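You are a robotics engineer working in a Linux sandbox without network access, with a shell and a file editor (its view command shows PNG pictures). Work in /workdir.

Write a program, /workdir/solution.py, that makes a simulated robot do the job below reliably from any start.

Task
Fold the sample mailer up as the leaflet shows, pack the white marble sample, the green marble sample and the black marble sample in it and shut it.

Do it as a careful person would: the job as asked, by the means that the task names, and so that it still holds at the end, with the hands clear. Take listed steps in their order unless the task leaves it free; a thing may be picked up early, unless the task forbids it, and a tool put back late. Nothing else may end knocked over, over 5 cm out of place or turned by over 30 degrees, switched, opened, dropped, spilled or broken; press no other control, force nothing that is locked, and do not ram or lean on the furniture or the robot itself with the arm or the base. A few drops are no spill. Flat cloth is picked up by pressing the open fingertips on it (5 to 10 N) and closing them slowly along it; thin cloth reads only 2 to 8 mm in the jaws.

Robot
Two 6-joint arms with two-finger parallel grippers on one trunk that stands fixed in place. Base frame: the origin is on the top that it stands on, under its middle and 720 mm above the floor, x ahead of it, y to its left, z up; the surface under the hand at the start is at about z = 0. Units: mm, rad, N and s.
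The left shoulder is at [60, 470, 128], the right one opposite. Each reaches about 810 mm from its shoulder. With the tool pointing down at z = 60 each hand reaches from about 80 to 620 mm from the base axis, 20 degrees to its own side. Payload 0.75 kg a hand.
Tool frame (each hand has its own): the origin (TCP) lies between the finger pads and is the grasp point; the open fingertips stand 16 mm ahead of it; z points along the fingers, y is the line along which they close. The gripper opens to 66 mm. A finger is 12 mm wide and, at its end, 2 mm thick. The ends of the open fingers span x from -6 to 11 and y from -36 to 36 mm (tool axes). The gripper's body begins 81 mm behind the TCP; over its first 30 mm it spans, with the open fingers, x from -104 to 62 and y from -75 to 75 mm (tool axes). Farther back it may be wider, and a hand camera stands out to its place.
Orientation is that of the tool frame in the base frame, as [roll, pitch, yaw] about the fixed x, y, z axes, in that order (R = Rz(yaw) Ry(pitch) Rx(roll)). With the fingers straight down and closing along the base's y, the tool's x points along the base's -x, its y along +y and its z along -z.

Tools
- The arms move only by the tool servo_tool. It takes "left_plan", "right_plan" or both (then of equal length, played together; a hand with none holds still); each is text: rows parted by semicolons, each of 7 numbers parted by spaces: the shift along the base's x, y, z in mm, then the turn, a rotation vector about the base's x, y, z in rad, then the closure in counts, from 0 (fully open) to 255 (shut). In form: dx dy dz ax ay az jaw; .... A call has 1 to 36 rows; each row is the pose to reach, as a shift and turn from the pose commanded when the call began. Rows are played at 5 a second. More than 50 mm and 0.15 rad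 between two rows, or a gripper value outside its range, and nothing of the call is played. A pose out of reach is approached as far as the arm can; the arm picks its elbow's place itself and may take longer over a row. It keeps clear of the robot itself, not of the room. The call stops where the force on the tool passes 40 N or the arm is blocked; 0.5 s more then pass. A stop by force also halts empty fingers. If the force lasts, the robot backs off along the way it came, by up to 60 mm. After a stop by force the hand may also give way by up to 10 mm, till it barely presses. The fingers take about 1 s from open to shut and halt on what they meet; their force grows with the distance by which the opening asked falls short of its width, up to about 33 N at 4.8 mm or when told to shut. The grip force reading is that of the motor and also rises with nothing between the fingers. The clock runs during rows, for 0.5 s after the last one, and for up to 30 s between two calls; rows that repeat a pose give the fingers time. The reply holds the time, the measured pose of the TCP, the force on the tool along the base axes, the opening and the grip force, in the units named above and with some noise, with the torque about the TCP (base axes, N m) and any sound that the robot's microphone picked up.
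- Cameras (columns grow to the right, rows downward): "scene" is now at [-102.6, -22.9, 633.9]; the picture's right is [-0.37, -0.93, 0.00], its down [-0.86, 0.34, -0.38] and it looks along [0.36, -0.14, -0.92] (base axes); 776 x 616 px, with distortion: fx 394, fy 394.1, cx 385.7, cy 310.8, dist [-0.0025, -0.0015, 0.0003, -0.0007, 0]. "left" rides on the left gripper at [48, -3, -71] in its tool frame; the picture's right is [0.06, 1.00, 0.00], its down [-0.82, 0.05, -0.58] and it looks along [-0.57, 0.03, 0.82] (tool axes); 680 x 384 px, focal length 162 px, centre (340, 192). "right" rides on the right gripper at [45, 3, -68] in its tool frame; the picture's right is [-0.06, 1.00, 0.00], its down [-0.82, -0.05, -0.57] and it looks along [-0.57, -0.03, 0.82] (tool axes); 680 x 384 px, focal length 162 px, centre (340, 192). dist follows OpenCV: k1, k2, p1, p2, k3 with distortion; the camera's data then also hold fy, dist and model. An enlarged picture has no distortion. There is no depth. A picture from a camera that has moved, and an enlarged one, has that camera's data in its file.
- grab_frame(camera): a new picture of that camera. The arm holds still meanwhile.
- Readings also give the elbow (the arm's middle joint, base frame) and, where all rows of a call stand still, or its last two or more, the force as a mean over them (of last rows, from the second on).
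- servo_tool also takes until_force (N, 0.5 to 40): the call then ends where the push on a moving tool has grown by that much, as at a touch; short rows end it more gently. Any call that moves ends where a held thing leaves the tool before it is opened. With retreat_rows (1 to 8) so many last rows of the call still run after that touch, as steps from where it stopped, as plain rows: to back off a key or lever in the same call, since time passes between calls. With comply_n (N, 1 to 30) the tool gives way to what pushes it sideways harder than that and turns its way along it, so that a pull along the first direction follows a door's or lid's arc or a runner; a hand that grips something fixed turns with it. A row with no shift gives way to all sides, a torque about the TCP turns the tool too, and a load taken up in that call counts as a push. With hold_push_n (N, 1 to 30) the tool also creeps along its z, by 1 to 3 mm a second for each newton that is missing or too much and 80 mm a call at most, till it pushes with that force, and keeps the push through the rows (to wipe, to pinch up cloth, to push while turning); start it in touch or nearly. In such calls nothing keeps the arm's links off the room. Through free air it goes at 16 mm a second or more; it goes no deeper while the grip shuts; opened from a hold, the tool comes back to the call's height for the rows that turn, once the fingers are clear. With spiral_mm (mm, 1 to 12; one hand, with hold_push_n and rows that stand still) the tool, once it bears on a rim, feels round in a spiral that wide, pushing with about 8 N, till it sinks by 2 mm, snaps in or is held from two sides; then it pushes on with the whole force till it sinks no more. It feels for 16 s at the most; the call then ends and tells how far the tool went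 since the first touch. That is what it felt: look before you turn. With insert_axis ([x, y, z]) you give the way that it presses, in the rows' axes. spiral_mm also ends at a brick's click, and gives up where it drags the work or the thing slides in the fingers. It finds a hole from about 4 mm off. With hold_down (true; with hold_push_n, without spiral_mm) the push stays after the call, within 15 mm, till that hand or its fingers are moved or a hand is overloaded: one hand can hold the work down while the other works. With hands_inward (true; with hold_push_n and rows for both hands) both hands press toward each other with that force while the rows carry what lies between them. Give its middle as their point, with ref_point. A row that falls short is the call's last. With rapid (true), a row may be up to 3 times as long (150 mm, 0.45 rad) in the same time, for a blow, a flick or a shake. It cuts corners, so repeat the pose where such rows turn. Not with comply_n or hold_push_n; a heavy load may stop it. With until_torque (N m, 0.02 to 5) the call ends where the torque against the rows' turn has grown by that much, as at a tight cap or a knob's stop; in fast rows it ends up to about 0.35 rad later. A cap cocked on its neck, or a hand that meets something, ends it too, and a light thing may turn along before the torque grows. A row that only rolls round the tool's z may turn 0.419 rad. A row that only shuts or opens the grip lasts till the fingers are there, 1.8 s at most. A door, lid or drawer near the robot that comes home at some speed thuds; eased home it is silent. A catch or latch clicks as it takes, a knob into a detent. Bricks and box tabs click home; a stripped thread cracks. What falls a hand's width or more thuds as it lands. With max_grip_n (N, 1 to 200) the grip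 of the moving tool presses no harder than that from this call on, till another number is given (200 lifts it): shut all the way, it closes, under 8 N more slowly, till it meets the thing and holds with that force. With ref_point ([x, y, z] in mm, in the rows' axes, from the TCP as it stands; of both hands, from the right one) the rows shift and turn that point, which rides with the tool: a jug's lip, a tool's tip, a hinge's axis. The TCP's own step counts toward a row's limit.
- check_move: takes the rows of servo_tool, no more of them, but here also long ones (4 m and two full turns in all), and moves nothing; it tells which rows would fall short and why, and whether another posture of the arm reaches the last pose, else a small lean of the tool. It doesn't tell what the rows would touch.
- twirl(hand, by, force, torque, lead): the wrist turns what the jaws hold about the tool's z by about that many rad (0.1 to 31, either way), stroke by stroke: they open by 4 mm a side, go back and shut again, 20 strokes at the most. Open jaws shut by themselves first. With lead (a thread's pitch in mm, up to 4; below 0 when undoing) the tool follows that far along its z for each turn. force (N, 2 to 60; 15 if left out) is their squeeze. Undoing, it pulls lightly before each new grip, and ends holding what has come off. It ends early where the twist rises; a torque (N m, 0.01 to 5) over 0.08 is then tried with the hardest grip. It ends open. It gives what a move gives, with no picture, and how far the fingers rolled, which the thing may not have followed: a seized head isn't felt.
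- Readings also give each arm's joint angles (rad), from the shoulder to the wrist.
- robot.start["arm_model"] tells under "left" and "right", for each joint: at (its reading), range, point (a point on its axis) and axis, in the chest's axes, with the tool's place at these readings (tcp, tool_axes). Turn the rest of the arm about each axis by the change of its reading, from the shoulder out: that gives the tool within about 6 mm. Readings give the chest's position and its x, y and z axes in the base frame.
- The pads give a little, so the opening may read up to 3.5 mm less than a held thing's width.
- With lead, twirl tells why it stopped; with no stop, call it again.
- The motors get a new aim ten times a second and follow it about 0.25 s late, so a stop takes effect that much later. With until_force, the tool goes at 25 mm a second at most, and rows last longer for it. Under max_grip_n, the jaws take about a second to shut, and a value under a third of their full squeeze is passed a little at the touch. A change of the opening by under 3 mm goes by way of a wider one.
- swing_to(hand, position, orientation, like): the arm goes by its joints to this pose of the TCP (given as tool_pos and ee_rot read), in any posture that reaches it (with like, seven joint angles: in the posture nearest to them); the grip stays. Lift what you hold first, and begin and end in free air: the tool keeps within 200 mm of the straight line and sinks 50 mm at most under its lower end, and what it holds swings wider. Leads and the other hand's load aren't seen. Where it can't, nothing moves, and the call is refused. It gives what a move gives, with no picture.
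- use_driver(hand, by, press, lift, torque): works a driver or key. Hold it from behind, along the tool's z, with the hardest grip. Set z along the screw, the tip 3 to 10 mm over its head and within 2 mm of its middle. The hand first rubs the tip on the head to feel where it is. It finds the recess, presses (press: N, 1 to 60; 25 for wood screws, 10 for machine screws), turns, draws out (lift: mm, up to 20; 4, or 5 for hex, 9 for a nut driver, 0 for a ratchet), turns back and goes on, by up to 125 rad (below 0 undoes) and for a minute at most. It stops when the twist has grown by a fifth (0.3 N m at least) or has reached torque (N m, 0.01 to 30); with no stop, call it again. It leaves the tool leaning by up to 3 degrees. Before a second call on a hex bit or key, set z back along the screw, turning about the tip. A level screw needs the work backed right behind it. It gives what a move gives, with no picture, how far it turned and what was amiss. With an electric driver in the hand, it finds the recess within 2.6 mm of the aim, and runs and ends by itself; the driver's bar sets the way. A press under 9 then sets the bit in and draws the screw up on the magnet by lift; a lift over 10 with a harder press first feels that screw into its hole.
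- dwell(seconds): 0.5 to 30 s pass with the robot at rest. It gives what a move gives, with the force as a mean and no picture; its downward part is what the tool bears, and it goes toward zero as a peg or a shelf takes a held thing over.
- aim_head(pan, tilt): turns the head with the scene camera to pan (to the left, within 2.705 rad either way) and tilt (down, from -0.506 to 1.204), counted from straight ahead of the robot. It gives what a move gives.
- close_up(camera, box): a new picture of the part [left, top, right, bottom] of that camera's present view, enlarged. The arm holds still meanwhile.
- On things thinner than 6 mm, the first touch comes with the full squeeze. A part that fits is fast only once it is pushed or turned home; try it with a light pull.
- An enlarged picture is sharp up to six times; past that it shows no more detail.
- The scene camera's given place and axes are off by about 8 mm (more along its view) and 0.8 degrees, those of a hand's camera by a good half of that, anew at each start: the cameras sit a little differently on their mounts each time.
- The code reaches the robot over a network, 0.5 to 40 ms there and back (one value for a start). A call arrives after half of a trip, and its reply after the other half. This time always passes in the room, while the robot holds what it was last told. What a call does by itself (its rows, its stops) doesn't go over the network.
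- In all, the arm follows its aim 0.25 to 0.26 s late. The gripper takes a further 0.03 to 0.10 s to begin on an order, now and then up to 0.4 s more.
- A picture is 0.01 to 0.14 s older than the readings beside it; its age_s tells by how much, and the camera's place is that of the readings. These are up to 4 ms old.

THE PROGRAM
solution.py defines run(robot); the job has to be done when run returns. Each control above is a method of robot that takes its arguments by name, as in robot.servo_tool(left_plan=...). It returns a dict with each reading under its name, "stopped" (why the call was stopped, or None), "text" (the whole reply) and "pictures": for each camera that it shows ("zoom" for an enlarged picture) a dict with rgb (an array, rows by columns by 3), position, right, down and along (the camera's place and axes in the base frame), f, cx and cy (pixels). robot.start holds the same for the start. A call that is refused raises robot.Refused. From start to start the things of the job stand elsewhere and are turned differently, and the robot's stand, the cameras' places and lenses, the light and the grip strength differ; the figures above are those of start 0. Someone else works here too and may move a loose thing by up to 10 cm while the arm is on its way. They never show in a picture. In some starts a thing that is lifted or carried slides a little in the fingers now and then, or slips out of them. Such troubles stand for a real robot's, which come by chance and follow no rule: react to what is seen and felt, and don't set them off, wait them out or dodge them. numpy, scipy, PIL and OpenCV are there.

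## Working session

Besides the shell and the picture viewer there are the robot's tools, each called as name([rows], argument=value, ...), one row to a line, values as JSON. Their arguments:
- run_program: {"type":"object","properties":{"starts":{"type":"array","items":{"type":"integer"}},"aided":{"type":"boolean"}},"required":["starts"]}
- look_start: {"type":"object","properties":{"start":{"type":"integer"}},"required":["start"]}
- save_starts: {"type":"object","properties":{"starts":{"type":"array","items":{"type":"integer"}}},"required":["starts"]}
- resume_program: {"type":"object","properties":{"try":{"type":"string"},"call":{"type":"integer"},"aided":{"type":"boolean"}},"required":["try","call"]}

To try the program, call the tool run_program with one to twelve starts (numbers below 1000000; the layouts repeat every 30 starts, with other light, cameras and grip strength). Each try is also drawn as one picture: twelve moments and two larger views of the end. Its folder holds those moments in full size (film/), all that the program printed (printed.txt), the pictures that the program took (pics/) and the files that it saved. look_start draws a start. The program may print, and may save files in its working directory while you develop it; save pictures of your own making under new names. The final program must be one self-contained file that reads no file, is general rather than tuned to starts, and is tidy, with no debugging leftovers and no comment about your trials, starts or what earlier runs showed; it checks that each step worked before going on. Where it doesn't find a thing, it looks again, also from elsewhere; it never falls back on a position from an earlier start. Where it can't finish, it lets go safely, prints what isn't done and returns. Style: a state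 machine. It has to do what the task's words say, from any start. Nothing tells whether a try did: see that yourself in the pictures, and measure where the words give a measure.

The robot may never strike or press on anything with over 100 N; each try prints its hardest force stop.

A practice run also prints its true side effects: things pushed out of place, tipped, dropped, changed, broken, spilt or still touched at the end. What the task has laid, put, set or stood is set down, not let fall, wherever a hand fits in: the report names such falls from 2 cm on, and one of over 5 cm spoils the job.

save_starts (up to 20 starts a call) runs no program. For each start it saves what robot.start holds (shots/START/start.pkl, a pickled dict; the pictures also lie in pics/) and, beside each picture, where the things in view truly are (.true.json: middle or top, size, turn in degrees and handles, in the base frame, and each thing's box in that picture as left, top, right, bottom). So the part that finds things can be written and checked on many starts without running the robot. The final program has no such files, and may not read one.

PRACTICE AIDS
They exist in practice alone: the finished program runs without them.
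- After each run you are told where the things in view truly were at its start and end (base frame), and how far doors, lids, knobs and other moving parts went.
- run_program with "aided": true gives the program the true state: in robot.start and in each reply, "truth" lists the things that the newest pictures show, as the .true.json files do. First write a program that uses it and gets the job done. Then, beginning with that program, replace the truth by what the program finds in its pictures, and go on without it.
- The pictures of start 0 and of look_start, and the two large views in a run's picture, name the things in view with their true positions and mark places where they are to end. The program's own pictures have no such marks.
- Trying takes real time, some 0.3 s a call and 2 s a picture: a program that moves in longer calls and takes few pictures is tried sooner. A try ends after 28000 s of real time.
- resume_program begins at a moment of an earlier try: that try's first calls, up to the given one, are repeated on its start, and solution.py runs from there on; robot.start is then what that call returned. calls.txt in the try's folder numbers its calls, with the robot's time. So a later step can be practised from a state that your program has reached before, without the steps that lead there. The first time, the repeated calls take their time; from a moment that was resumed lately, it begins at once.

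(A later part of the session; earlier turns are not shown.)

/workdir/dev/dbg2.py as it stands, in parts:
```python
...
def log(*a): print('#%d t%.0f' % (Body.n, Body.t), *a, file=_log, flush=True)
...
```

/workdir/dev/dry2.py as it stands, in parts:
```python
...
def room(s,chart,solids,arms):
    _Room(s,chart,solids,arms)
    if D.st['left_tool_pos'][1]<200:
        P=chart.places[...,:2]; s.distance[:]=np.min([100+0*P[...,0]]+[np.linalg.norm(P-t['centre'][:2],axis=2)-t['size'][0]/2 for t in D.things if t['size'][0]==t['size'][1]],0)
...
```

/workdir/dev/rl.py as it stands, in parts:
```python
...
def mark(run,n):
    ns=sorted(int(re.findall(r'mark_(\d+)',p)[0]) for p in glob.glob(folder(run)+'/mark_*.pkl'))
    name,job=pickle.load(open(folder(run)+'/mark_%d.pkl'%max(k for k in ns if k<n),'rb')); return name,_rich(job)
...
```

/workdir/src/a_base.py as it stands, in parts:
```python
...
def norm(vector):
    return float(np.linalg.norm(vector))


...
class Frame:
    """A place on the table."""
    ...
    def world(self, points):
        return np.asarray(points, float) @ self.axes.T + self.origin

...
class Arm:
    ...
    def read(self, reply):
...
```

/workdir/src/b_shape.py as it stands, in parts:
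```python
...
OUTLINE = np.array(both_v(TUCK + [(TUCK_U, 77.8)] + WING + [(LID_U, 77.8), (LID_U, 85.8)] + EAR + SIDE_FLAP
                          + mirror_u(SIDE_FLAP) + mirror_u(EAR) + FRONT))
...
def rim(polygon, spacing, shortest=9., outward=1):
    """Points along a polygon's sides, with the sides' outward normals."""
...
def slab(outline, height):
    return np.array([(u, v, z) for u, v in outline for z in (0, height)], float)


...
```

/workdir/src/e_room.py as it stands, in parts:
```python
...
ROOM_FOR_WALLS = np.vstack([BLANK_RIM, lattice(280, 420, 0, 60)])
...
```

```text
truly, at the start (base frame, mm): sample mailer middle [18.0, -180.0, 2.0], turned -116.0 degrees; marble sample middle [190.0, -102.0, 8.0], turned 125.0 degrees; sample mailer inside top [22.0, -182.0, 3.0], turned -116.0 degrees; marble sample middle [326.0, -115.0, 8.0], turned -7.0 degrees; marble sample middle [124.0, 56.0, 8.0], turned 19.0 degrees; tumbler barrel middle [365.0, 375.0, 50.0], turned -90.0 degrees; leaflet middle [578.0, 590.0, 133.0], turned -90.0 degrees; tumbler frame middle [315.0, 613.0, 48.0], turned -90.0 degrees; thumb nut middle [345.0, 265.0, 8.0], turned 90.0 degrees; barrel lid middle [245.0, 265.0, 13.0], turned -90.0 degrees; sample mailer tuck flap middle [243.0, -288.0, 2.0], turned to -0.0 degrees (shut 90.0, open 0.0); sample mailer right lid wing middle [129.0, -342.0, 2.0], turned to 0.0 degrees (shut 90.0, open 0.0); leaflet middle [504.0, -222.0, 133.0], turned -90.0 degrees; sample mailer lid middle [171.0, -253.0, 2.0], turned to 0.0 degrees (shut 90.0, open 0.0); plain roller middle [315.0, 842.0, 25.0], turned -90.0 degrees; sample mailer right back ear middle [47.0, -316.0, 2.0], turned to 0.0 degrees (shut 90.0, open 0.0)
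truly, at the end (base frame, mm): sample mailer middle [234.0, 35.0, 2.0], turned 149.0 degrees; marble sample middle [277.0, -13.0, 11.0], turned 59.0 degrees; sample mailer inside top [232.0, 32.0, 3.0], turned 149.0 degrees; tumbler barrel middle [365.0, 375.0, 50.0], turned -90.0 degrees; barrel lid middle [245.0, 265.0, 13.0], turned -90.0 degrees; bearing block middle [190.0, 535.0, 14.0], turned -93.0 degrees; thumb nut middle [345.0, 265.0, 8.0], turned 90.0 degrees; bearing block middle [190.0, 595.0, 14.0], turned -80.0 degrees; tumbler frame middle [315.0, 613.0, 48.0], turned -90.0 degrees; bearing block middle [190.0, 655.0, 14.0], turned -98.0 degrees; leaflet middle [506.0, -223.0, 133.0], turned -91.0 degrees; sample mailer tuck flap middle [239.0, 44.0, 166.0], turned to 58.9 degrees (shut 90.0, open 0.0); sample mailer right wall top middle [161.0, 79.0, 59.0], turned to 91.1 degrees (shut 90.0, open 0.0); sample mailer right lid wing middle [162.0, 60.0, 104.0], turned to 97.5 degrees (shut 90.0, open 0.0); sample mailer front wall middle [262.0, 84.0, 30.0], turned to 90.8 degrees (shut 90.0, open 0.0); sample mailer right outer wall middle [158.0, 81.0, 31.0], turned to 89.5 degrees (shut 90.0, open 0.0)
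truly, parts that move: sample mailer tuck flap turns from 90 (shut) to 0 (open) degrees: -0 at the start, -8.4 to 121.1 on the way, 58.9 at the end; sample mailer right lid wing turns from 90 (shut) to 0 (open) degrees: 0 at the start, 0 to 168.7 on the way, 97.5 at the end; sample mailer lid turns from 90 (shut) to 0 (open) degrees: 0 at the start, -2.6 to 53.9 on the way, 19.8 at the end; sample mailer right back ear turns from 90 (shut) to 0 (open) degrees: 0 at the start, -25 to 129.2 on the way, 89.5 at the end; sample mailer left lid wing turns from 90 (shut) to 0 (open) degrees: -0 at the start, -0.1 to 151.3 on the way, 76.4 at the end; sample mailer back wall turns from 90 (shut) to 0 (open) degrees: -0 at the start, -0.1 to 147.1 on the way, 91.3 at the end; sample mailer left inner wall turns from 90 (shut) to 0 (open) degrees: 0 at the start, 0 to 109.8 on the way, 87.3 at the end; sample mailer left wall top turns from 90 (shut) to 0 (open) degrees: 0 at the start, -0.3 to 97.3 on the way, 92 at the end
Not done: shutting the lid (the right hand has no hold on the front wall).

start 116: the program ran to its end; ended at 1277 s after 751 calls; force stops 1, the hardest at 40 N; side effects: none; picture: runs/060_start116/film.png
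truly, at the start (base frame, mm): sample mailer middle [214.0, -334.0, 2.0], turned -107.0 degrees; marble sample middle [316.0, -27.0, 8.0], turned 152.0 degrees; sample mailer inside top [218.0, -335.0, 3.0], turned -107.0 degrees; marble sample middle [200.0, -2.0, 8.0], turned -118.0 degrees; marble sample middle [387.0, -120.0, 8.0], turned -122.0 degrees; sample mailer left inner wall middle [267.0, -161.0, 2.0], turned to 0.0 degrees (shut 90.0, open 0.0); sample mailer left wall top middle [258.0, -191.0, 2.0], turned to 0.0 degrees (shut 90.0, open 0.0); sample mailer left outer wall middle [248.0, -222.0, 2.0], turned to -0.0 degrees (shut 90.0, open 0.0); sample mailer left front ear middle [166.0, -205.0, 2.0], turned to -0.0 degrees (shut 90.0, open 0.0); sample mailer left back ear middle [327.0, -254.0, 2.0], turned to 0.0 degrees (shut 90.0, open 0.0); sample mailer right lid wing middle [348.0, -478.0, 2.0], turned to 0.0 degrees (shut 90.0, open 0.0); leaflet middle [587.0, -145.0, 133.0], turned -80.0 degrees; sample mailer lid middle [376.0, -384.0, 2.0], turned to -0.0 degrees (shut 90.0, open 0.0); sample mailer right back ear middle [262.0, -464.0, 2.0], turned to 0.0 degrees (shut 90.0, open 0.0); sample mailer tuck flap middle [453.0, -407.0, 2.0], turned to -0.0 degrees (shut 90.0, open 0.0); sample mailer back wall middle [296.0, -359.0, 2.0], turned to -0.0 degrees (shut 90.0, open 0.0)
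truly, at the end (base frame, mm): sample mailer middle [213.0, 8.0, 2.0], turned -87.0 degrees; sample mailer inside top [217.0, 8.0, 3.0], turned -87.0 degrees; barrel lid middle [295.0, 315.0, 13.0], turned -90.0 degrees; tumbler barrel middle [415.0, 425.0, 50.0], turned -90.0 degrees; bearing block middle [240.0, 585.0, 14.0], turned -93.0 degrees; thumb nut middle [395.0, 315.0, 8.0], turned 90.0 degrees; bearing block middle [240.0, 645.0, 14.0], turned -80.0 degrees; sample mailer left wall top middle [208.0, 93.0, 60.0], turned to 80.8 degrees (shut 90.0, open 0.0); bearing block middle [240.0, 705.0, 14.0], turned -98.0 degrees; sample mailer left outer wall middle [208.0, 97.0, 31.0], turned to 89.6 degrees (shut 90.0, open 0.0); tumbler frame middle [365.0, 663.0, 48.0], turned -90.0 degrees; sample mailer left inner wall middle [208.0, 90.0, 32.0], turned to 98.4 degrees (shut 90.0, open 0.0); sample mailer left lid wing middle [212.0, 83.0, 36.0], turned to 95.5 degrees (shut 90.0, open 0.0); sample mailer left front ear middle [176.0, 91.0, 30.0], turned to 89.5 degrees (shut 90.0, open 0.0); sample mailer right wall top middle [218.0, -77.0, 60.0], turned to 81.5 degrees (shut 90.0, open 0.0); sample mailer right outer wall middle [218.0, -80.0, 31.0], turned to 89.6 degrees (shut 90.0, open 0.0)
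truly, parts that move: sample mailer left inner wall turns from 90 (shut) to 0 (open) degrees: 0 at the start, 0 to 110.4 on the way, 98.4 at the end; sample mailer left wall top turns from 90 (shut) to 0 (open) degrees: 0 at the start, -0.3 to 89.5 on the way, 80.8 at the end; sample mailer left outer wall turns from 90 (shut) to 0 (open) degrees: -0 at the start, -0.1 to 90.5 on the way, 89.6 at the end; sample mailer left front ear turns from 90 (shut) to 0 (open) degrees: -0 at the start, -49.9 to 136.8 on the way, 89.5 at the end; sample mailer left back ear turns from 90 (shut) to 0 (open) degrees: 0 at the start, -21 to 128.8 on the way, 89.5 at the end; sample mailer right lid wing turns from 90 (shut) to 0 (open) degrees: 0 at the start, 0 to 158.1 on the way, 92.4 at the end; sample mailer lid turns from 90 (shut) to 0 (open) degrees: -0 at the start, -0.3 to 94.2 on the way, 94.2 at the end; sample mailer right back ear turns from 90 (shut) to 0 (open) degrees: 0 at the start, -21 to 131.2 on the way, 89.5 at the end
The mailer is folded, packed and shut.

start 118: the program ran to its end; ended at 1102 s after 637 calls; force stops 0; side effects: none; picture: runs/060_start118/film.png
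truly, at the start (base frame, mm): sample mailer middle [183.0, -208.0, 2.0], turned -88.0 degrees; marble sample middle [243.0, 157.0, 8.0], turned -119.0 degrees; sample mailer inside top [187.0, -208.0, 3.0], turned -88.0 degrees; marble sample middle [297.0, -30.0, 8.0], turned 33.0 degrees; marble sample middle [409.0, 49.0, 8.0], turned -36.0 degrees; sample mailer left lid wing middle [350.0, -103.0, 2.0], turned to 0.0 degrees (shut 90.0, open 0.0); sample mailer left back ear middle [263.0, -95.0, 2.0], turned to 0.0 degrees (shut 90.0, open 0.0); sample mailer right lid wing middle [357.0, -299.0, 2.0], turned to 0.0 degrees (shut 90.0, open 0.0); sample mailer left inner wall middle [176.0, -26.0, 2.0], turned to 0.0 degrees (shut 90.0, open 0.0); sample mailer left wall top middle [177.0, -58.0, 2.0], turned to 0.0 degrees (shut 90.0, open 0.0); sample mailer right back ear middle [271.0, -314.0, 2.0], turned to 0.0 degrees (shut 90.0, open 0.0); sample mailer left outer wall middle [179.0, -90.0, 2.0], turned to -0.0 degrees (shut 90.0, open 0.0); sample mailer tuck flap middle [433.0, -198.0, 2.0], turned to -0.0 degrees (shut 90.0, open 0.0); leaflet middle [577.0, -143.0, 133.0], turned -90.0 degrees; sample mailer lid middle [352.0, -201.0, 2.0], turned to -0.0 degrees (shut 90.0, open 0.0); sample mailer back wall middle [269.0, -205.0, 2.0], turned to -0.0 degrees (shut 90.0, open 0.0)
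truly, at the end (base frame, mm): sample mailer middle [198.0, 19.0, 2.0], turned -88.0 degrees; sample mailer inside top [202.0, 19.0, 3.0], turned -88.0 degrees; barrel lid middle [295.0, 315.0, 13.0], turned -90.0 degrees; tumbler barrel middle [415.0, 425.0, 50.0], turned -90.0 degrees; bearing block middle [240.0, 585.0, 14.0], turned -93.0 degrees; thumb nut middle [395.0, 315.0, 8.0], turned 90.0 degrees; bearing block middle [240.0, 645.0, 14.0], turned -80.0 degrees; sample mailer left wall top middle [196.0, 104.0, 60.0], turned to 80.1 degrees (shut 90.0, open 0.0); bearing block middle [240.0, 705.0, 14.0], turned -98.0 degrees; sample mailer left outer wall middle [195.0, 107.0, 31.0], turned to 89.6 degrees (shut 90.0, open 0.0); tumbler frame middle [365.0, 663.0, 48.0], turned -90.0 degrees; sample mailer left inner wall middle [196.0, 100.0, 32.0], turned to 99.1 degrees (shut 90.0, open 0.0); sample mailer left front ear middle [163.0, 103.0, 30.0], turned to 89.5 degrees (shut 90.0, open 0.0); sample mailer left lid wing middle [199.0, 94.0, 36.0], turned to 94.7 degrees (shut 90.0, open 0.0); sample mailer right wall top middle [200.0, -66.0, 60.0], turned to 80.3 degrees (shut 90.0, open 0.0); bearing block middle [240.0, 765.0, 14.0], turned -85.0 degrees
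truly, parts that move: sample mailer left lid wing turns from 90 (shut) to 0 (open) degrees: 0 at the start, -0.1 to 161.2 on the way, 94.7 at the end; sample mailer left back ear turns from 90 (shut) to 0 (open) degrees: 0 at the start, -14.6 to 130.1 on the way, 89.5 at the end; sample mailer right lid wing turns from 90 (shut) to 0 (open) degrees: 0 at the start, -0.9 to 158.7 on the way, 93.1 at the end; sample mailer left inner wall turns from 90 (shut) to 0 (open) degrees: 0 at the start, -0.1 to 104.9 on the way, 99.1 at the end; sample mailer left wall top turns from 90 (shut) to 0 (open) degrees: 0 at the start, -0.2 to 89.4 on the way, 80.1 at the end; sample mailer right back ear turns from 90 (shut) to 0 (open) degrees: 0 at the start, -14.6 to 131.2 on the way, 89.5 at the end; sample mailer left outer wall turns from 90 (shut) to 0 (open) degrees: -0 at the start, -0 to 89.8 on the way, 89.6 at the end; sample mailer tuck flap turns from 90 (shut) to 0 (open) degrees: -0 at the start, -7.5 to 109.1 on the way, 85.3 at the end
The mailer is folded, packed and shut.
```

```bash
cd /workdir; dev/L 060_start93 180 9999 150 | grep -v " cal " | head -50; dev/T 060_start93 192 222 160
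```

```text
/workdir/runs/060_start93
#200 t306 STATE front_wall cpu 30
#201 t306 look (183.9 -16.1 37.3) bare 61 f=4
#201 t306 true (175 -8 37) 
#229 t352 STATE front_wall cpu 31
#230 t352 look (184.4 -13 37.4) bare 58 f=3
#230 t352 true (175 -5 37) 
#250 t384 !! front_wall:1433 stopped in row 11 (left hand): force at 40 N 
#260 t401 STATE front_wall cpu 33
#261 t401 look (189.9 -3.4 36.7) bare 66 f=8
#261 t401 true (181 5 37) 
#283 t442 STATE front_wall cpu 34
#284 t442 look (191.5 -3 37.8) bare 59 f=13
#284 t442 true (182 5 38) 
#307 t484 STATE front_wall cpu 35
#308 t484 look (191.8 -3 37.8) bare 59 f=13
#308 t484 true (183 5 38) 
#329 t525 STATE front_wall cpu 36
#330 t525 look (193 -5.4 37.3) bare 67 f=14
#330 t525 true (184 3 37) lbe=1 llw=1
#352 t567 STATE front_wall cpu 37
#353 t567 look (196.5 -3.7 39.5) bare 64 f=16
#353 t567 true (188 4 39) lbe=1 llw=1
#376 t609 END cpu 38
#376 t609 true (193 6 40) lbe=1 llw=1
#376 t609 [('(41 256 92)', 8, 0, ((44), (289))), ('(101 255 -89)', 8, 0, ((90), (250))), ('(-20 255 -89)', 8, 0, ((-3), (328)))]
#192 t288 calibrate_arms:1410 | r [-4.1 -22 70] e[-1.6 -2.8 -1.1] F[1 -1 1] g65.7
#193 t288 calibrate_arms:1412 grab_frame
#194 t293 calibrate_arms:1410 | r [43.6 -58.3 70] e[-2.1 -3 -0.4] F[2 1 -1] g65.7
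#195 t293 calibrate_arms:1412 grab_frame
#196 t298 calibrate_arms:1410 | r [81.5 -74.5 90] e[-2.5 -3.2 -1.3] F[-3 -2 0] g65.7
#197 t298 calibrate_arms:1412 grab_frame
#198 t302 calibrate_arms:1410 | r [-38.8 -133.8 60] e[-2.2 -2.3 -0.7] F[4 0 -1] g65.7
#199 t302 calibrate_arms:1412 grab_frame
#200 t306 calibrate_arms:1418 | r [-168 -379.9 230] e[-2.4 -2.3 -0.8] F[-1 1 -2] g65.7
#201 t306 look:1241<front_wall:1426 close_up
#202 t310 hold_down:1263<front_wall:1429 | l [0 -50 15] e[-2.9 1.5 -6.5] F[-0 -1 2] g0.1
#203 t311 hold_down:1263<front_wall:1429 | l [0 -50 15] e[-0.7 -0.9 1.9] F[0 -3 -1] g0.1
#204 t311 hold_down:1263<front_wall:1429 | l [0 -50 15] e[0.9 2.4 -1.4] F[0 -1 1] g0.1
#205 t312 hold_down:1263<front_wall:1429 | l [0 -50 15] e[0.7 0.4 0.6] F[0 4 0] g0.1
#206 t313 hold_down:1264<front_wall:1429 | l [0 -50 6] e[0.7 1.7 2.4] F[1 -1 0] g0.1
#207 t314 hold_down:1265<front_wall:1429 | l [0 -50 3.5] e[0 1.6 3] F[1 2 1] g0.1
#208 t314 hold_down:1265<front_wall:1429 | l [0 -50 1] e[-0.1 0.4 5.2] F[0 2 2] g0.1
#209 t315 hold_down:1265<front_wall:1429 | l [0 -50 -1.5] e[-0.4 -0.4 6.8] F[1 -0 1] g0.1
#210 t316 hold_down:1265<front_wall:1429 | l [0 -50 -4] e[-0.4 -2 9.3] F[-0 2 4] g0.1
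#211 t317 hold_down:1265<front_wall:1429 | l [0 -50 -6.5] e[-0.9 -2.9 11.4] F[2 2 7] g0.1
#212 t318 hold_down:1266<front_wall:1429 | l [0 -50 4.9] e[0.6 -0.3 -0.4] F[-3 -9 17] g0.1
#213 t323 front_wall:1433 | r [-99.8 -55 42.9] e[-2.8 -0.9 -1.5] F[0 0 0] g65.7
#214 t324 front_wall:1433 | r [-99.8 -55 42.9] e[-3.1 -0.6 -1.3] F[-0 1 -1] g65.7
#215 t325 front_wall:1433 | r [-99.8 -55 42.9] e[-1 -1.1 -1.1] F[-1 -1 1] g65.7
#216 t326 front_wall:1433 | r [-99.8 -55 42.9] e[0.3 1.2 0.2] F[-1 1 -2] g65.7
#217 t327 front_wall:1433 | r [-99.8 -55 30.9] e[-1.5 -1.9 -1.2] F[-0 1 3] g65.7
#218 t328 front_wall:1433 | r [-99.8 -55 28.4] e[-1.1 -1.4 -0.3] F[-5 -3 8] g65.1
#219 t328 front_wall:1433 | r [-99.8 -55 25.9] e[-0.8 -1.1 2.1] F[-8 -6 14] g64.4
#220 t330 front_wall:1433 | l [0 -50 4.9] e[1.2 0.9 -0.3] F[3 -8 19] g0.1 | r [-96.3 -55 27.9] e[2.3 -1.8 0.4] F[-9 -2 5] g65.7
#221 t333 front_wall:1433 | l [0 -50 4.9] e[1.2 1 -0.3] F[3 -8 18] g0.1 | r [-87.5 -55 58.8] e[7.3 -8.4 0.2] F[-1 -0 -2] g65.7
#222 t336 front_wall:1433 | l [0 -50 4.9] e[1.3 1.1 -0.3] F[-2 -5 17] g0.1 | r [-106.3 -55 29.1] e[-2.9 -3.5 -0.9] F[-2 -1 4] g65.3
```

```bash
cd /workdir; dev/T 060_start93 223 229 170; echo; dev/T 060_start93 243 250 170; echo; dev/T 060_start93 274 283 170; echo; dev/T 060_start93 298 307 170; dev/L 060_start93 150 200 150 | grep " cal " | tail -5; sed -n 1,200p dev/dbg2.py
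```

```text
#223 t338 front_wall:1433 | l [0 -50 4.9] e[1.3 1.2 -0.4] F[-2 -4 18] g0.1 | r [-89.3 -55 29.7] e[-4.4 -1.2 -0.7] F[-4 -3 2] g65.7
#224 t338 front_wall:1433 | l [0 -50 4.5] e[1.9 1.3 0.2] F[-1 -4 16] g0.1
#225 t342 front_wall:1433 | l [0 -50 4.5] e[2.4 2 0.3] F[0 -2 16] g0.1 | r [-47.3 -55 71] e[-0.5 -1 -1.8] F[-1 -2 0] g65.5
#226 t344 front_wall:1434 | l [0 -50 4.5] e[2.4 2.2 0.3] F[0 -3 14] g0.1 | r [-99.6 -55 70.9] e[-2.5 -2.3 -1.8] F[0 2 -2] g65.5
#227 t345 release:1270<front_wall:1444 | l [0 -50 10.5] e[2.5 2.8 1.1] F[-0 0 -2] g0.1
#228 t346 release:1271<front_wall:1444 | l [15.6 -42.7 35.1] e[3.4 0.7 1.9] F[-1 -4 -1] g0.1
#229 t352 front_wall:1445 | l [288.7 303.2 200] e[3.4 5.1 3.6] F[-0 -1 -2] g0.1 | r [-168.1 -379.6 230] e[-2.6 0 -1.2] F[-1 1 -1] g65.5

#243 t371 front_wall:1433 | r [-99.8 -55 28.4] e[-0.8 -2.5 -0.1] F[-3 -4 3] g65.3
#244 t372 front_wall:1433 | r [-99.8 -55 25.9] e[-0.8 -2 2.1] F[-6 -5 8] g64.8
#245 t373 front_wall:1433 | l [0 -50 5] e[1.3 2.1 -0.5] F[7 4 22] g0.1 | r [-96.3 -55 28] e[2.8 -3.9 0.3] F[-7 -2 2] g65.9
#246 t376 front_wall:1433 | l [0 -50 5] e[1.1 2 -0.6] F[7 4 26] g0.1 | r [-87.5 -55 58.8] e[7.3 -9.6 1.3] F[0 -1 -3] g65.7
#247 t379 front_wall:1433 | l [0 -50 5] e[1.1 1.9 -0.6] F[4 6 25] g0.1 | r [-106.3 -55 29.2] e[-3.6 -1.6 -0.8] F[-1 -0 1] g65.7
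#248 t381 front_wall:1433 | l [0 -50 5] e[1 1.9 -0.6] F[3 2 26] g0.1 | r [-89.3 -55 29.8] e[-4.7 -1.9 -1.8] F[-3 -2 2] g65.6
#249 t382 front_wall:1433 | l [0 -50 4.4] e[1.1 1.9 -0] F[4 5 26] g0.1
#250 t384 front_wall:1433 | l [3.4 -49.6 6.8] e[0 0 0] F[-0 -1 0] g0.1 | r [-80.7 -53.7 56.5] e[0 0 0] F[0 1 1] g65.8

#274 t421 front_wall:1433 | l [-0 -50 5.2] e[-0.1 2 -0.4] F[2 -7 12] g0.0 | r [-96.3 -55 28] e[12.7 -6.3 1] F[-2 -2 1] g65.6
#275 t424 front_wall:1433 | l [-0 -50 5.2] e[-0.6 2 -0.6] F[7 5 24] g0.0 | r [-87.5 -55 58.8] e[4.9 -8.1 -7.8] F[-0 3 -12] g66.2
#276 t427 front_wall:1433 | l [-0 -50 5.2] e[-0.7 2.1 -0.6] F[1 5 26] g0.0 | r [-106.3 -55 29.2] e[-0.7 -0.5 -0.6] F[0 1 1] g65.6
#277 t428 front_wall:1433 | l [-0 -50 5.2] e[-0.7 2.1 -0.5] F[1 4 22] g0.0 | r [-89.3 -55 29.8] e[0.1 0.5 -0.9] F[-1 -1 1] g65.6
#278 t429 front_wall:1433 | l [-0 -50 4.8] e[-0.7 2.1 -0] F[1 6 21] g0.0
#279 t432 front_wall:1433 | l [-0 -50 4.8] e[2.9 2.3 -0.1] F[5 10 25] g0.0 | r [-47.3 -55 71] e[-22.9 1.3 -24.8] F[-23 -8 -9] g66.1
#280 t434 front_wall:1434 | l [-0 -50 4.8] e[2.1 1.3 -0.1] F[3 4 22] g0.0 | r [-99.6 -55 71] e[-0.1 0.2 0.2] F[1 1 -2] g65.8
#281 t436 release:1270<front_wall:1444 | l [-0 -50 10.8] e[0.8 -1.2 -0.3] F[-0 1 -2] g0.0
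#282 t437 release:1271<front_wall:1444 | l [15.6 -42.7 35.3] e[0.3 -1 1.6] F[-1 -4 -1] g0.0
#283 t442 front_wall:1445 | l [273.4 299.3 200] e[0.4 -0.6 0.3] F[-0 -1 -2] g0.0 | r [-177 -387.7 230] e[0.7 0.5 0.9] F[-0 0 -3] g65.8

#298 t463 front_wall:1433 | l [0 -50 5.1] e[1.2 1.3 -0.5] F[7 3 23] g0.0 | r [-96.3 -55 27.7] e[10.8 -5.9 1.9] F[-1 -2 0] g65.6
#299 t466 front_wall:1433 | l [0 -50 5.1] e[1 1.1 -0.4] F[7 3 23] g0.0 | r [-87.5 -55 58.5] e[4.6 -6 -7.4] F[-2 2 -11] g66.1
#300 t469 front_wall:1433 | l [0 -50 5.1] e[0.8 1.1 -0.5] F[2 3 25] g0.0 | r [-106.3 -55 28.9] e[-0.2 -0.5 -0.8] F[-4 -1 6] g64.9
#301 t471 front_wall:1433 | l [0 -50 5.1] e[0.9 1 -0.5] F[1 1 22] g0.0 | r [-89.3 -55 29.5] e[-0.6 -0.5 -0.9] F[-1 -1 1] g65.5
#302 t472 front_wall:1433 | l [0 -50 4.6] e[0.9 1 0] F[2 5 20] g0.0
#303 t475 front_wall:1433 | l [0 -50 4.6] e[3.2 0.9 -0] F[7 10 25] g0.0 | r [-47.3 -55 70.7] e[-23.8 2.1 -24.9] F[-23 -8 -12] g66.1
#304 t477 front_wall:1434 | l [0 -50 4.6] e[1.2 -0.6 0.1] F[4 4 19] g0.0 | r [-99.6 -55 70.7] e[0.8 -0.3 0.2] F[1 1 -2] g65.6
#305 t478 release:1270<front_wall:1444 | l [0 -50 10.6] e[-0.2 -0.9 0.5] F[0 -0 -1] g0.0
#306 t479 release:1271<front_wall:1444 | l [15.6 -42.7 35.2] e[-0.1 -0.7 0.6] F[-1 -4 -1] g0.0
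#307 t484 front_wall:1445 | l [277.2 295 200] e[0.5 1 -0.5] F[0 -1 -1] g0.0 | r [-185.4 -383.9 230] e[3.1 -0 2.2] F[-1 2 -3] g65.6
#180 t264 cal left 9 miss 0.51 [ 4.2 2.7 -6.8 -10.7 17.1 39.9] [12.6 -8.7 0.3]
#193 t288 cal right 6 miss 0.33 [ 4.9 5.9 9.9 -19. -20.6 -16.9] [ 9.1 -6. -0.1]
#195 t293 cal right 7 miss 0.30 [ 4.6 3.9 11.4 -19.2 -20.5 -17.2] [ 8.8 -5.6 -0.2]
#197 t298 cal right 8 miss 0.32 [ 3.7 1.8 13.4 -18.8 -20. -18.2] [ 8.7 -4.9 -0.4]
#199 t302 cal right 9 miss 0.34 [ 4.4 4.9 9.8 -18.4 -19.8 -17.8] [ 8.7 -6. -0.2]


# ---- dev only
import pickle, json, time, os, sys, glob, traceback
np.set_printoptions(precision=1, suppress=True, linewidth=220)
_log = open('log.txt', 'a')
Body.n = 0; Body.truth = None; Body.t = 0
def log(*a): print('#%d t%.0f' % (Body.n, Body.t), *a, file=_log, flush=True)
def where():
    f = sys._getframe(2); out = []
    while f:
        if isinstance(f.f_locals.get('self'), Job) and f.f_code.co_name not in ('move', 'travel', 'run', '<lambda>', 'go_home'): out.append('%s:%d' % (f.f_code.co_name, f.f_lineno))
        f = f.f_back
    return '<'.join(out)
_call = Body.call; _seen = {}
_trace = open('trace.txt', 'a')
def _c(s, control, **k):
    r = _call(s, control, **k); Body.n += 1; Body.t = r.get('time_s', Body.t)
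    if r.get('truth'):
        Body.truth = r['truth']
        for t in Body.truth:
            if 'mailer' in t['name'] or 'marble' in t['name']: continue
            c = vec(*t['centre']); L = _seen.setdefault(t['name'], []); k = [i for i, o in enumerate(L) if norm(o - c) < 45]
            if not k: L.append(c)
            elif norm(L[k[0]] - c) > 1.5: log('MOVED', t['name'], L[k[0]], c); L[k[0]] = c
    if control in ('servo_tool', 'swing_to', 'dwell'):
        odd = [l for l in r['text'].split('\n') if not l.startswith(('time_s', 'left_', 'right_', 'left joints', 'right joints', 'chest', 'head', 'stops so far'))]
        if odd: log('!!', where(), ' | '.join(odd)[:230])
    else:
        print('#%d t%.0f %s %s' % (Body.n, Body.t, where(), control), file=_trace, flush=True)
    return r
Body.call = _c
_play = Body.play
def _p(s, rows, *a):
    try: _play(s, rows, *a)
    finally:
        F = Job.it.mailer.frame if Job.it.mailer else Frame()
        print('#%d t%.0f %s' % (Body.n, Body.t, where()), *['| %s %s e%s F%s g%.1f' % (h[0], F.local(x.goal.at), (x.at - x.goal.at) @ F.axes, (x.force @ F.axes).round(), x.gap) for h, x in s.arms.items() if h in rows], file=_trace, flush=True)
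Body.play = _p
def short(name): return ''.join(w[0] for w in name.split())
def true_angles():
    return {''.join(w[0] for w in t['name'].split()[2:]): t['now'] for t in Body.truth or [] if 'now' in t and 'mailer' in t['name']}
def true_box():
    M = [t for t in Body.truth or [] if t['name'] == 'sample mailer']
    return Frame(*M[0]['centre'][:2], M[0]['yaw'] + 90) if M else None
def fr(f): return '(%.1f %.1f %.1f)' % (f.x, f.y, wrap(f.yaw)) if f else '-'
def true_samples():
    M = true_box(); return [(fr(Frame(*t['centre'][:2], t['yaw'])), t['centre'][2], t.get('tilt'), M and tuple(M.local(t['centre'])[:2].round())) for t in Body.truth or [] if t['name'] == 'marble sample']
def tell_truth():
    if Body.truth: log('     true', fr(true_box()), ' '.join('%s=%.0f' % kv for kv in sorted(true_angles().items()) if abs(kv[1]) > .5))
_fit = fit_mailer
def fit_mailer(chart, mailer, creases, *a):
    m, bare = _fit(chart, mailer, creases, *a)
    log('  look', fr(m.frame), 'bare %.0f' % bare, ' '.join('%s=%.0f' % (short(k), m.angles[k]) for k in creases)); tell_truth()
    return m, bare
_find = find_samples
def find_samples(chart, *a):
    r = _find(chart, *a); log('  samples', *['%s %.2f %s' % (c, f, fr(p)) for f, c, p in r if f > .55])
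    if Body.truth: log('     true', *[x[0] for x in true_samples()])
    return r
_cal = calibrate
def calibrate(arm, S):
    m = _cal(arm, S)
    if len(S) >= 6: log('  cal', arm.hand, len(S), 'miss %.2f' % m, arm.joint_error * 1e3, arm.shift)
    return m
_finit = Failed.__init__
def _fi(s, *a): _finit(s, *a); log('FAILED', where(), *a)
Failed.__init__ = _fi
KINDS = ('Job', 'Body', 'Arm', 'Pose', 'Frame', 'View', 'Mailer', 'Room', 'Eyes')
def _plain(o):
    if type(o).__name__ in KINDS: return ('@', type(o).__name__, _plain({k: v for k, v in o.__dict__.items() if k not in ('robot', 'states') and not (type(o).__name__ == 'Eyes' and k == 'body') and not (type(o).__name__ == 'Job' and k == 'arms')}))
    if isinstance(o, dict): return {k: _plain(v) for k, v in o.items()}
    if isinstance(o, list): return [_plain(v) for v in o]
    if isinstance(o, tuple): return tuple(_plain(v) for v in o)
    return o
def _rich(o):
    if isinstance(o, tuple) and len(o) == 3 and isinstance(o[0], str) and o[0] == '@':
        x = object.__new__(globals()[o[1]]); x.__dict__.update(_rich(o[2])); return x
    if isinstance(o, dict): return {k: _rich(v) for k, v in o.items()}
    if isinstance(o, list): return [_rich(v) for v in o]
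    if isinstance(o, tuple): return tuple(_rich(v) for v in o)
    return o
def snap(job, half=125, at=(20, 0, 40)):
    b = job.body; u, v = job.eyes.view.pixels(job.mailer.frame.world(at)); hh = half * 616 / 776
    u = min(max(u, half), 775 - half); v = min(max(v, hh), 615 - hh)
    p = b.call('close_up', camera='scene', box=[int(u - half), int(v - hh), int(u + half), int(v + hh)])['pictures']['zoom']
    cv2.imwrite('z%03d.png' % Body.n, p['rgb'][:, :, ::-1]); tell_truth()
RESUME = None; STOP = None; SNAPS = []; WATCH = {}
_move = Job.move
def _m(s, **k):
    _move(s, **k); name = sys._getframe(1).f_code.co_name
    if name in WATCH:
        A = {}
        for cam in WATCH[name][0]:
            if cam == 'zoom':
                u, v = s.eyes.view.pixels(s.mailer.frame.world((10, 0, 40))); p = s.body.call('close_up', camera='scene', box=[int(u - 110), int(v - 87), int(u + 110), int(v + 87)])['pictures']['zoom']
            else: p = s.body.picture(cam)
            A.update(true_angles())
        log('   w', name, sys._getframe(1).f_lineno, ' '.join('%s=%.0f' % (n, A[n]) for n in WATCH[name][1].split() if n in A), *['| %s F%s g%.1f' % (h[0], (x.force @ s.mailer.frame.axes).round(), x.gap) for h, x in s.arms.items() if h in k])
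Job.move = _m
_wait = Body.wait
def _w(s, t):
    _wait(s, t)
    if 'wait' in WATCH:
        A = {}
        for cam in HANDS: s.picture(cam); A.update(true_angles())
        log('   wait', where(), ' '.join('%s=%.0f' % kv for kv in A.items() if abs(kv[1]) > 20))
Body.wait = _w
def _wrap(job, state):
    def entered():
        if state.__name__ == STOP: raise StopIteration
        log('STATE', state.__name__, 'cpu %.0f' % time.process_time())
        pickle.dump((state.__name__, _plain(job)), open('mark_%d.pkl' % Body.n, 'wb'))
        return state()
    entered.__name__ = state.__name__
    return entered
def _snapped(name):
    f = getattr(Job, name)
    def g(s, *a, **k):
        r = f(s, *a, **k); log('  after', name); snap(s); return r
    setattr(Job, name, g)
def run(robot):
    for name in SNAPS: _snapped(name)
    if RESUME:
        folder = glob.glob('/workdir/runs/%s*' % RESUME[0])[0]; Body.n = RESUME[1]
        name, old = pickle.load(open(folder + '/mark_%d.pkl' % Body.n, 'rb')); old = _rich(old)
        class R: start = pickle.load(open('/workdir/shots/29/start.pkl', 'rb'))
        job = Job(R); job.__dict__.update(old.__dict__); job.body.robot = robot; job.eyes.body = job.body; job.arms = job.body.arms
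        job.states = job.states[[s[0].__name__ for s in job.states].index(name):]
    else: job = Job(robot)
    Job.it = job
    job.states = [(_wrap(job, s[0]), *s[1:]) for s in job.states]
    try: job.run()
    except StopIteration: pass
    except Exception: log(traceback.format_exc()); raise
    log('END', 'cpu %.0f' % time.process_time()); tell_truth(); log(true_samples())
```

```bash
cd /workdir/dev; cat > tp.py <<'E'
exec(open('rl.py').read())
for d in sorted(glob.glob('/workdir/runs/05[6-9]_*')+glob.glob('/workdir/runs/060_*')):
    try: L=open(d+'/log.txt').read().split('\n')
    except: continue
    ks=[k for k,l in enumerate(L) if 'STATE front_wall' in l]
    if not ks: continue
    m=re.search(r'true \(([-\d.]+) ([-\d.]+) ([-\d.]+)\)',L[ks[0]+2]); s=re.search(r'look \(([-\d.]+) ([-\d.]+) ([-\d.]+)\)',L[ks[0]+1])
    if not m: continue
    F=Frame(*map(float,m.groups())); P=F.world(slab(rim(OUTLINE,2,1)[0],0))
    print(d[-12:],m.groups(),'seen',s.groups()[:2],'pole %.0f'%np.linalg.norm(P[:,:2],axis=1).min(),'visits',len(ks),'stops',sum('front_wall' in l and '40 N' in l and '!!' in l for l in L))
E
python3 tp.py | sort -k10 -n | sed "s/'//g; s/\.0//g"; cd ..; ls runs/060_start93/pics | grep zoom.png | tail -12 | tr '\n' ' '; ls runs/060_start93/pics | grep "_left.png\|_right.png" | tail -20 | tr '\n' ' '
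```

```text
/056_start60 (207, -13, 35) seen (201.2, -10.5) pole 55 visits 2 stops 0
/056_start61 (197, 0, 37) seen (195.7, -8.4) pole 47 visits 3 stops 1
/056_start64 (216, 2, 38) seen (208.5, -3.7) pole 64 visits 2 stops 0
/056_start65 (186, 6, 37) seen (184.8, -3.2) pole 41 visits 2 stops 0
/056_start69 (194, 8, 36) seen (202.2, -1.7) pole 51 visits 2 stops 0
/056_start70 (194, -6, 37) seen (190.5, -3.4) pole 42 visits 2 stops 0
/056_start71 (199, -2, 37) seen (189, -11.4) pole 48 visits 3 stops 1
/056_start72 (190, 23, 37) seen (197.4, 9.7) pole 52 visits 5 stops 4
/058_start60 (201, -14, 38) seen (195.3, -11.6) pole 45 visits 5 stops 2
/058_start61 (196, 0, 37) seen (195.1, -8.3) pole 47 visits 7 stops 0
/058_start66 (217, -6, 36) seen (205.8, -3.1) pole 65 visits 5 stops 2
/058_start67 (206, 1, 35) seen (206.5, 1.1) pole 59 visits 3 stops 0
/058_start68 (191, -6, 36) seen (185.7, -16.1) pole 41 visits 7 stops 1
/058_start70 (197, -12, 33) seen (192.4, -9.1) pole 49 visits 4 stops 1
/058_start72 (190, 23, 37) seen (197.8, 9.7) pole 52 visits 7 stops 0
/059_start73 (191, 0, 36) seen (187.3, -9.3) pole 44 visits 4 stops 1
/059_start74 (192, -16, 34) seen (182.8, -17.2) pole 41 visits 3 stops 0
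/059_start75 (195, 9, 38) seen (196.7, -5.5) pole 49 visits 3 stops 0
/059_start76 (208, -4, 36) seen (196.9, -5) pole 57 visits 4 stops 1
/059_start79 (225, -51, 38) seen (219.1, -50.8) pole 64 visits 3 stops 0
/059_start80 (191, 11, 37) seen (189.6, -1.7) pole 48 visits 4 stops 1
/059_start81 (197, -4, 37) seen (197.4, -11.2) pole 46 visits 3 stops 0
/059_start82 (207, 7, 36) seen (203.8, -4.9) pole 61 visits 3 stops 0
/059_start83 (192, -6, 36) seen (194.3, -9.5) pole 42 visits 3 stops 0
/059_start84 (210, -7, 38) seen (198.4, -6.1) pole 55 visits 4 stops 1
/059_start87 (205, 14, 36) seen (202.2, -4.3) pole 63 visits 4 stops 0
/060_start90 (206, 8, 37) seen (206.6, 2.1) pole 59 visits 3 stops 0
/060_start91 (201, 6, 38) seen (193.5, -8.3) pole 52 visits 3 stops 0
/060_start92 (208, -4, 39) seen (197.3, -4.5) pole 53 visits 3 stops 0
/060_start93 (175, -8, 37) seen (183.9, -16.1) pole 24 visits 7 stops 1
/060_start94 (210, -4, 36) seen (199.8, -4.5) pole 59 visits 3 stops 0
060_start108 (193, 0, 37) seen (183, -6.9) pole 44 visits 4 stops 0
060_start109 (201, -39, 34) seen (185.5, -51.4) pole 45 visits 3 stops 0
060_start114 (207, 0, 36) seen (193.1, -10) pole 58 visits 4 stops 1
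060_start115 (200, -11, 36) seen (186.6, -14.1) pole 47 visits 3 stops 0
060_start116 (191, -2, 37) seen (189.8, -9.5) pole 41 visits 4 stops 1
060_start118 (190, 1, 37) seen (202, -14.3) pole 42 visits 3 stops 0
144_zoom.png 162_zoom.png 187_zoom.png 188_zoom.png 189_zoom.png 233_zoom.png 264_zoom.png 298_zoom.png 322_zoom.png 348_zoom.png 371_zoom.png 396_zoom.png 118_left.png 121_left.png 191_left.png 193_left.png 196_left.png 198_left.png 200_left.png 202_left.png 205_left.png 207_left.png 209_left.png 213_right.png 215_right.png 217_right.png 219_right.png 221_right.png 224_right.png 226_right.png 228_right.png 230_right.png 
```

```bash
cd /workdir/dev; cat > tq.py <<'E'
exec(open('rl.py').read())
name,job=mark('060_start93',202)
d=job.room.distance; im=np.clip(128+d*3,0,255).astype(np.uint8); im=cv2.cvtColor(im,8); im[d<0]=(0,0,200)
im=cv2.resize(im,None,fx=2.5,fy=2.5,interpolation=0)
for p in job.wall_place.world(ROOM_FOR_WALLS): cv2.circle(im,tuple(((p[:2]-job.room.low)/4*2.5).astype(int).tolist()),2,(0,160,0),-1)
print(vars(job.wall_place),job.side_place.origin)
z=cv2.imread('/workdir/runs/060_start93/pics/298_zoom.png'); h=im.shape[0]; z=cv2.resize(z,(int(z.shape[1]*h/z.shape[0]),h))
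cv2.imwrite('/workdir/view/a.png',np.hstack([im,z]))
E
python3 tq.py
```

```text
{'x': np.float64(200.0), 'y': np.float64(0.0), 'yaw': np.float64(38.0), 'origin': array([200.,   0.,   0.]), 'axes': array([[ 0.8, -0.6,  0. ],
       [ 0.6,  0.8,  0. ],
       [ 0. ,  0. ,  1. ]])} [215.   0.   0.]
```

View /workdir/view/a.png

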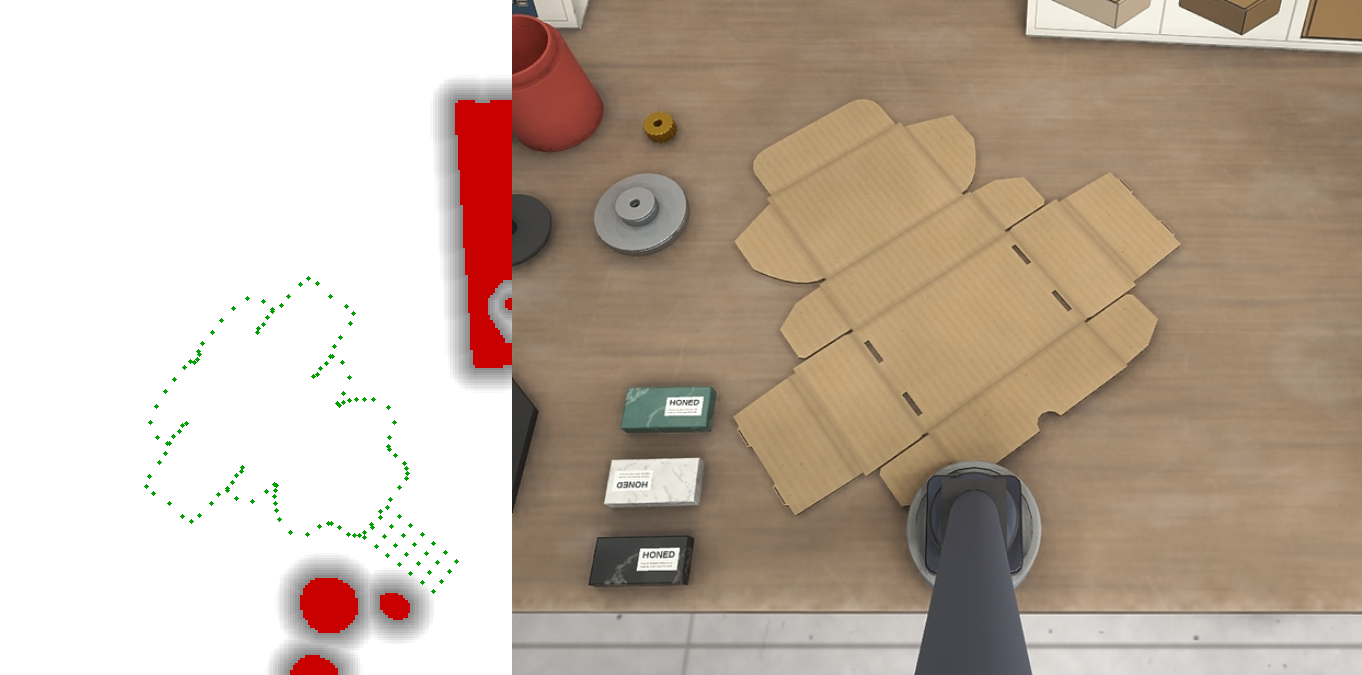

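```bash
cd /workdir; for s in 90 91 92 108 109 114 115 116 118; do dev/L 060_start$s 0 9999 150 | grep "MOVED\|!!\|FAILED\|runs" | grep -v "click\|do not agree on"; done
```

```text
/workdir/runs/060_start90
#29 t51 !! set_down:1326<park:1363<clear_table:1387 stopped in row 8 (left hand): the held thing left the tool; the commanded pose is now the measured
#30 t52 FAILED check_hold:1321<set_down:1327<park:1363<clear_table:1387 the sample slipped out of the fingers
/workdir/runs/060_start91
#96 t128 !! slide:1281<fetch_blank:1399 stopped in row 6 (right hand): force at 40 N 
/workdir/runs/060_start92
#70 t108 MOVED leaflet [ 519. -279. 133.] [ 521. -280. 133.]
#73 t110 MOVED leaflet [ 521. -280. 133.] [ 522. -282. 133.]
/workdir/runs/060_start108
#75 t111 !! park:1359<clear_table:1387 stopped in row 8 (left hand): the held thing left the tool; the commanded pose is now the measured one
#76 t116 FAILED check_hold:1321<set_down:1325<park:1363<clear_table:1387 the sample slipped out of the fingers
#572 t948 FAILED check_hold:1321<set_down:1325<pack:1701 the sample slipped out of the fingers
/workdir/runs/060_start109
#183 t260 MOVED barrel lid [295. 215. 13.] [293. 219. 13.]
#264 t420 MOVED barrel lid [293. 219. 13.] [293. 221. 13.]
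#725 t1220 !! close_lid:1800<lid:1773 stopped in row 12 (right hand): force at 40 N 
#741 t1256 !! free_lid:1783<lid:1772 stopped in row 6 (left hand): the held thing left the tool; the commanded pose is now the measured one
#744 t1265 !! close_lid:1791<lid:1773 stopped in row 26 (right hand): the held thing left the tool; the commanded pose is now the measured one
/workdir/runs/060_start114
#216 t334 !! front_wall:1439 stopped in row 18 (left hand): force at 40 N 
/workdir/runs/060_start115
#185 t259 MOVED leaflet [ 504. -222. 133.] [ 506. -223. 133.]
#679 t1112 !! free_wing:1716<lid:1770 stopped in row 1 (right hand): the held thing left the tool; the commanded pose is now the measured one
#770 t1324 FAILED check_pinch:1259<grip_front_wall:1595<recentre:1583<lid:1759 the left hand has no hold on the front wall
#783 t1346 FAILED check_pinch:1259<grip_front_wall:1595<recentre:1583<lid:1759 the right hand has no hold on the front wall
/workdir/runs/060_start116
#20 t26 FAILED check_hold:1321<set_down:1325<park:1363<clear_table:1387 the sample slipped out of the fingers
#263 t403 !! front_wall:1439 stopped in row 18 (left hand): force at 40 N 
/workdir/runs/060_start118
```

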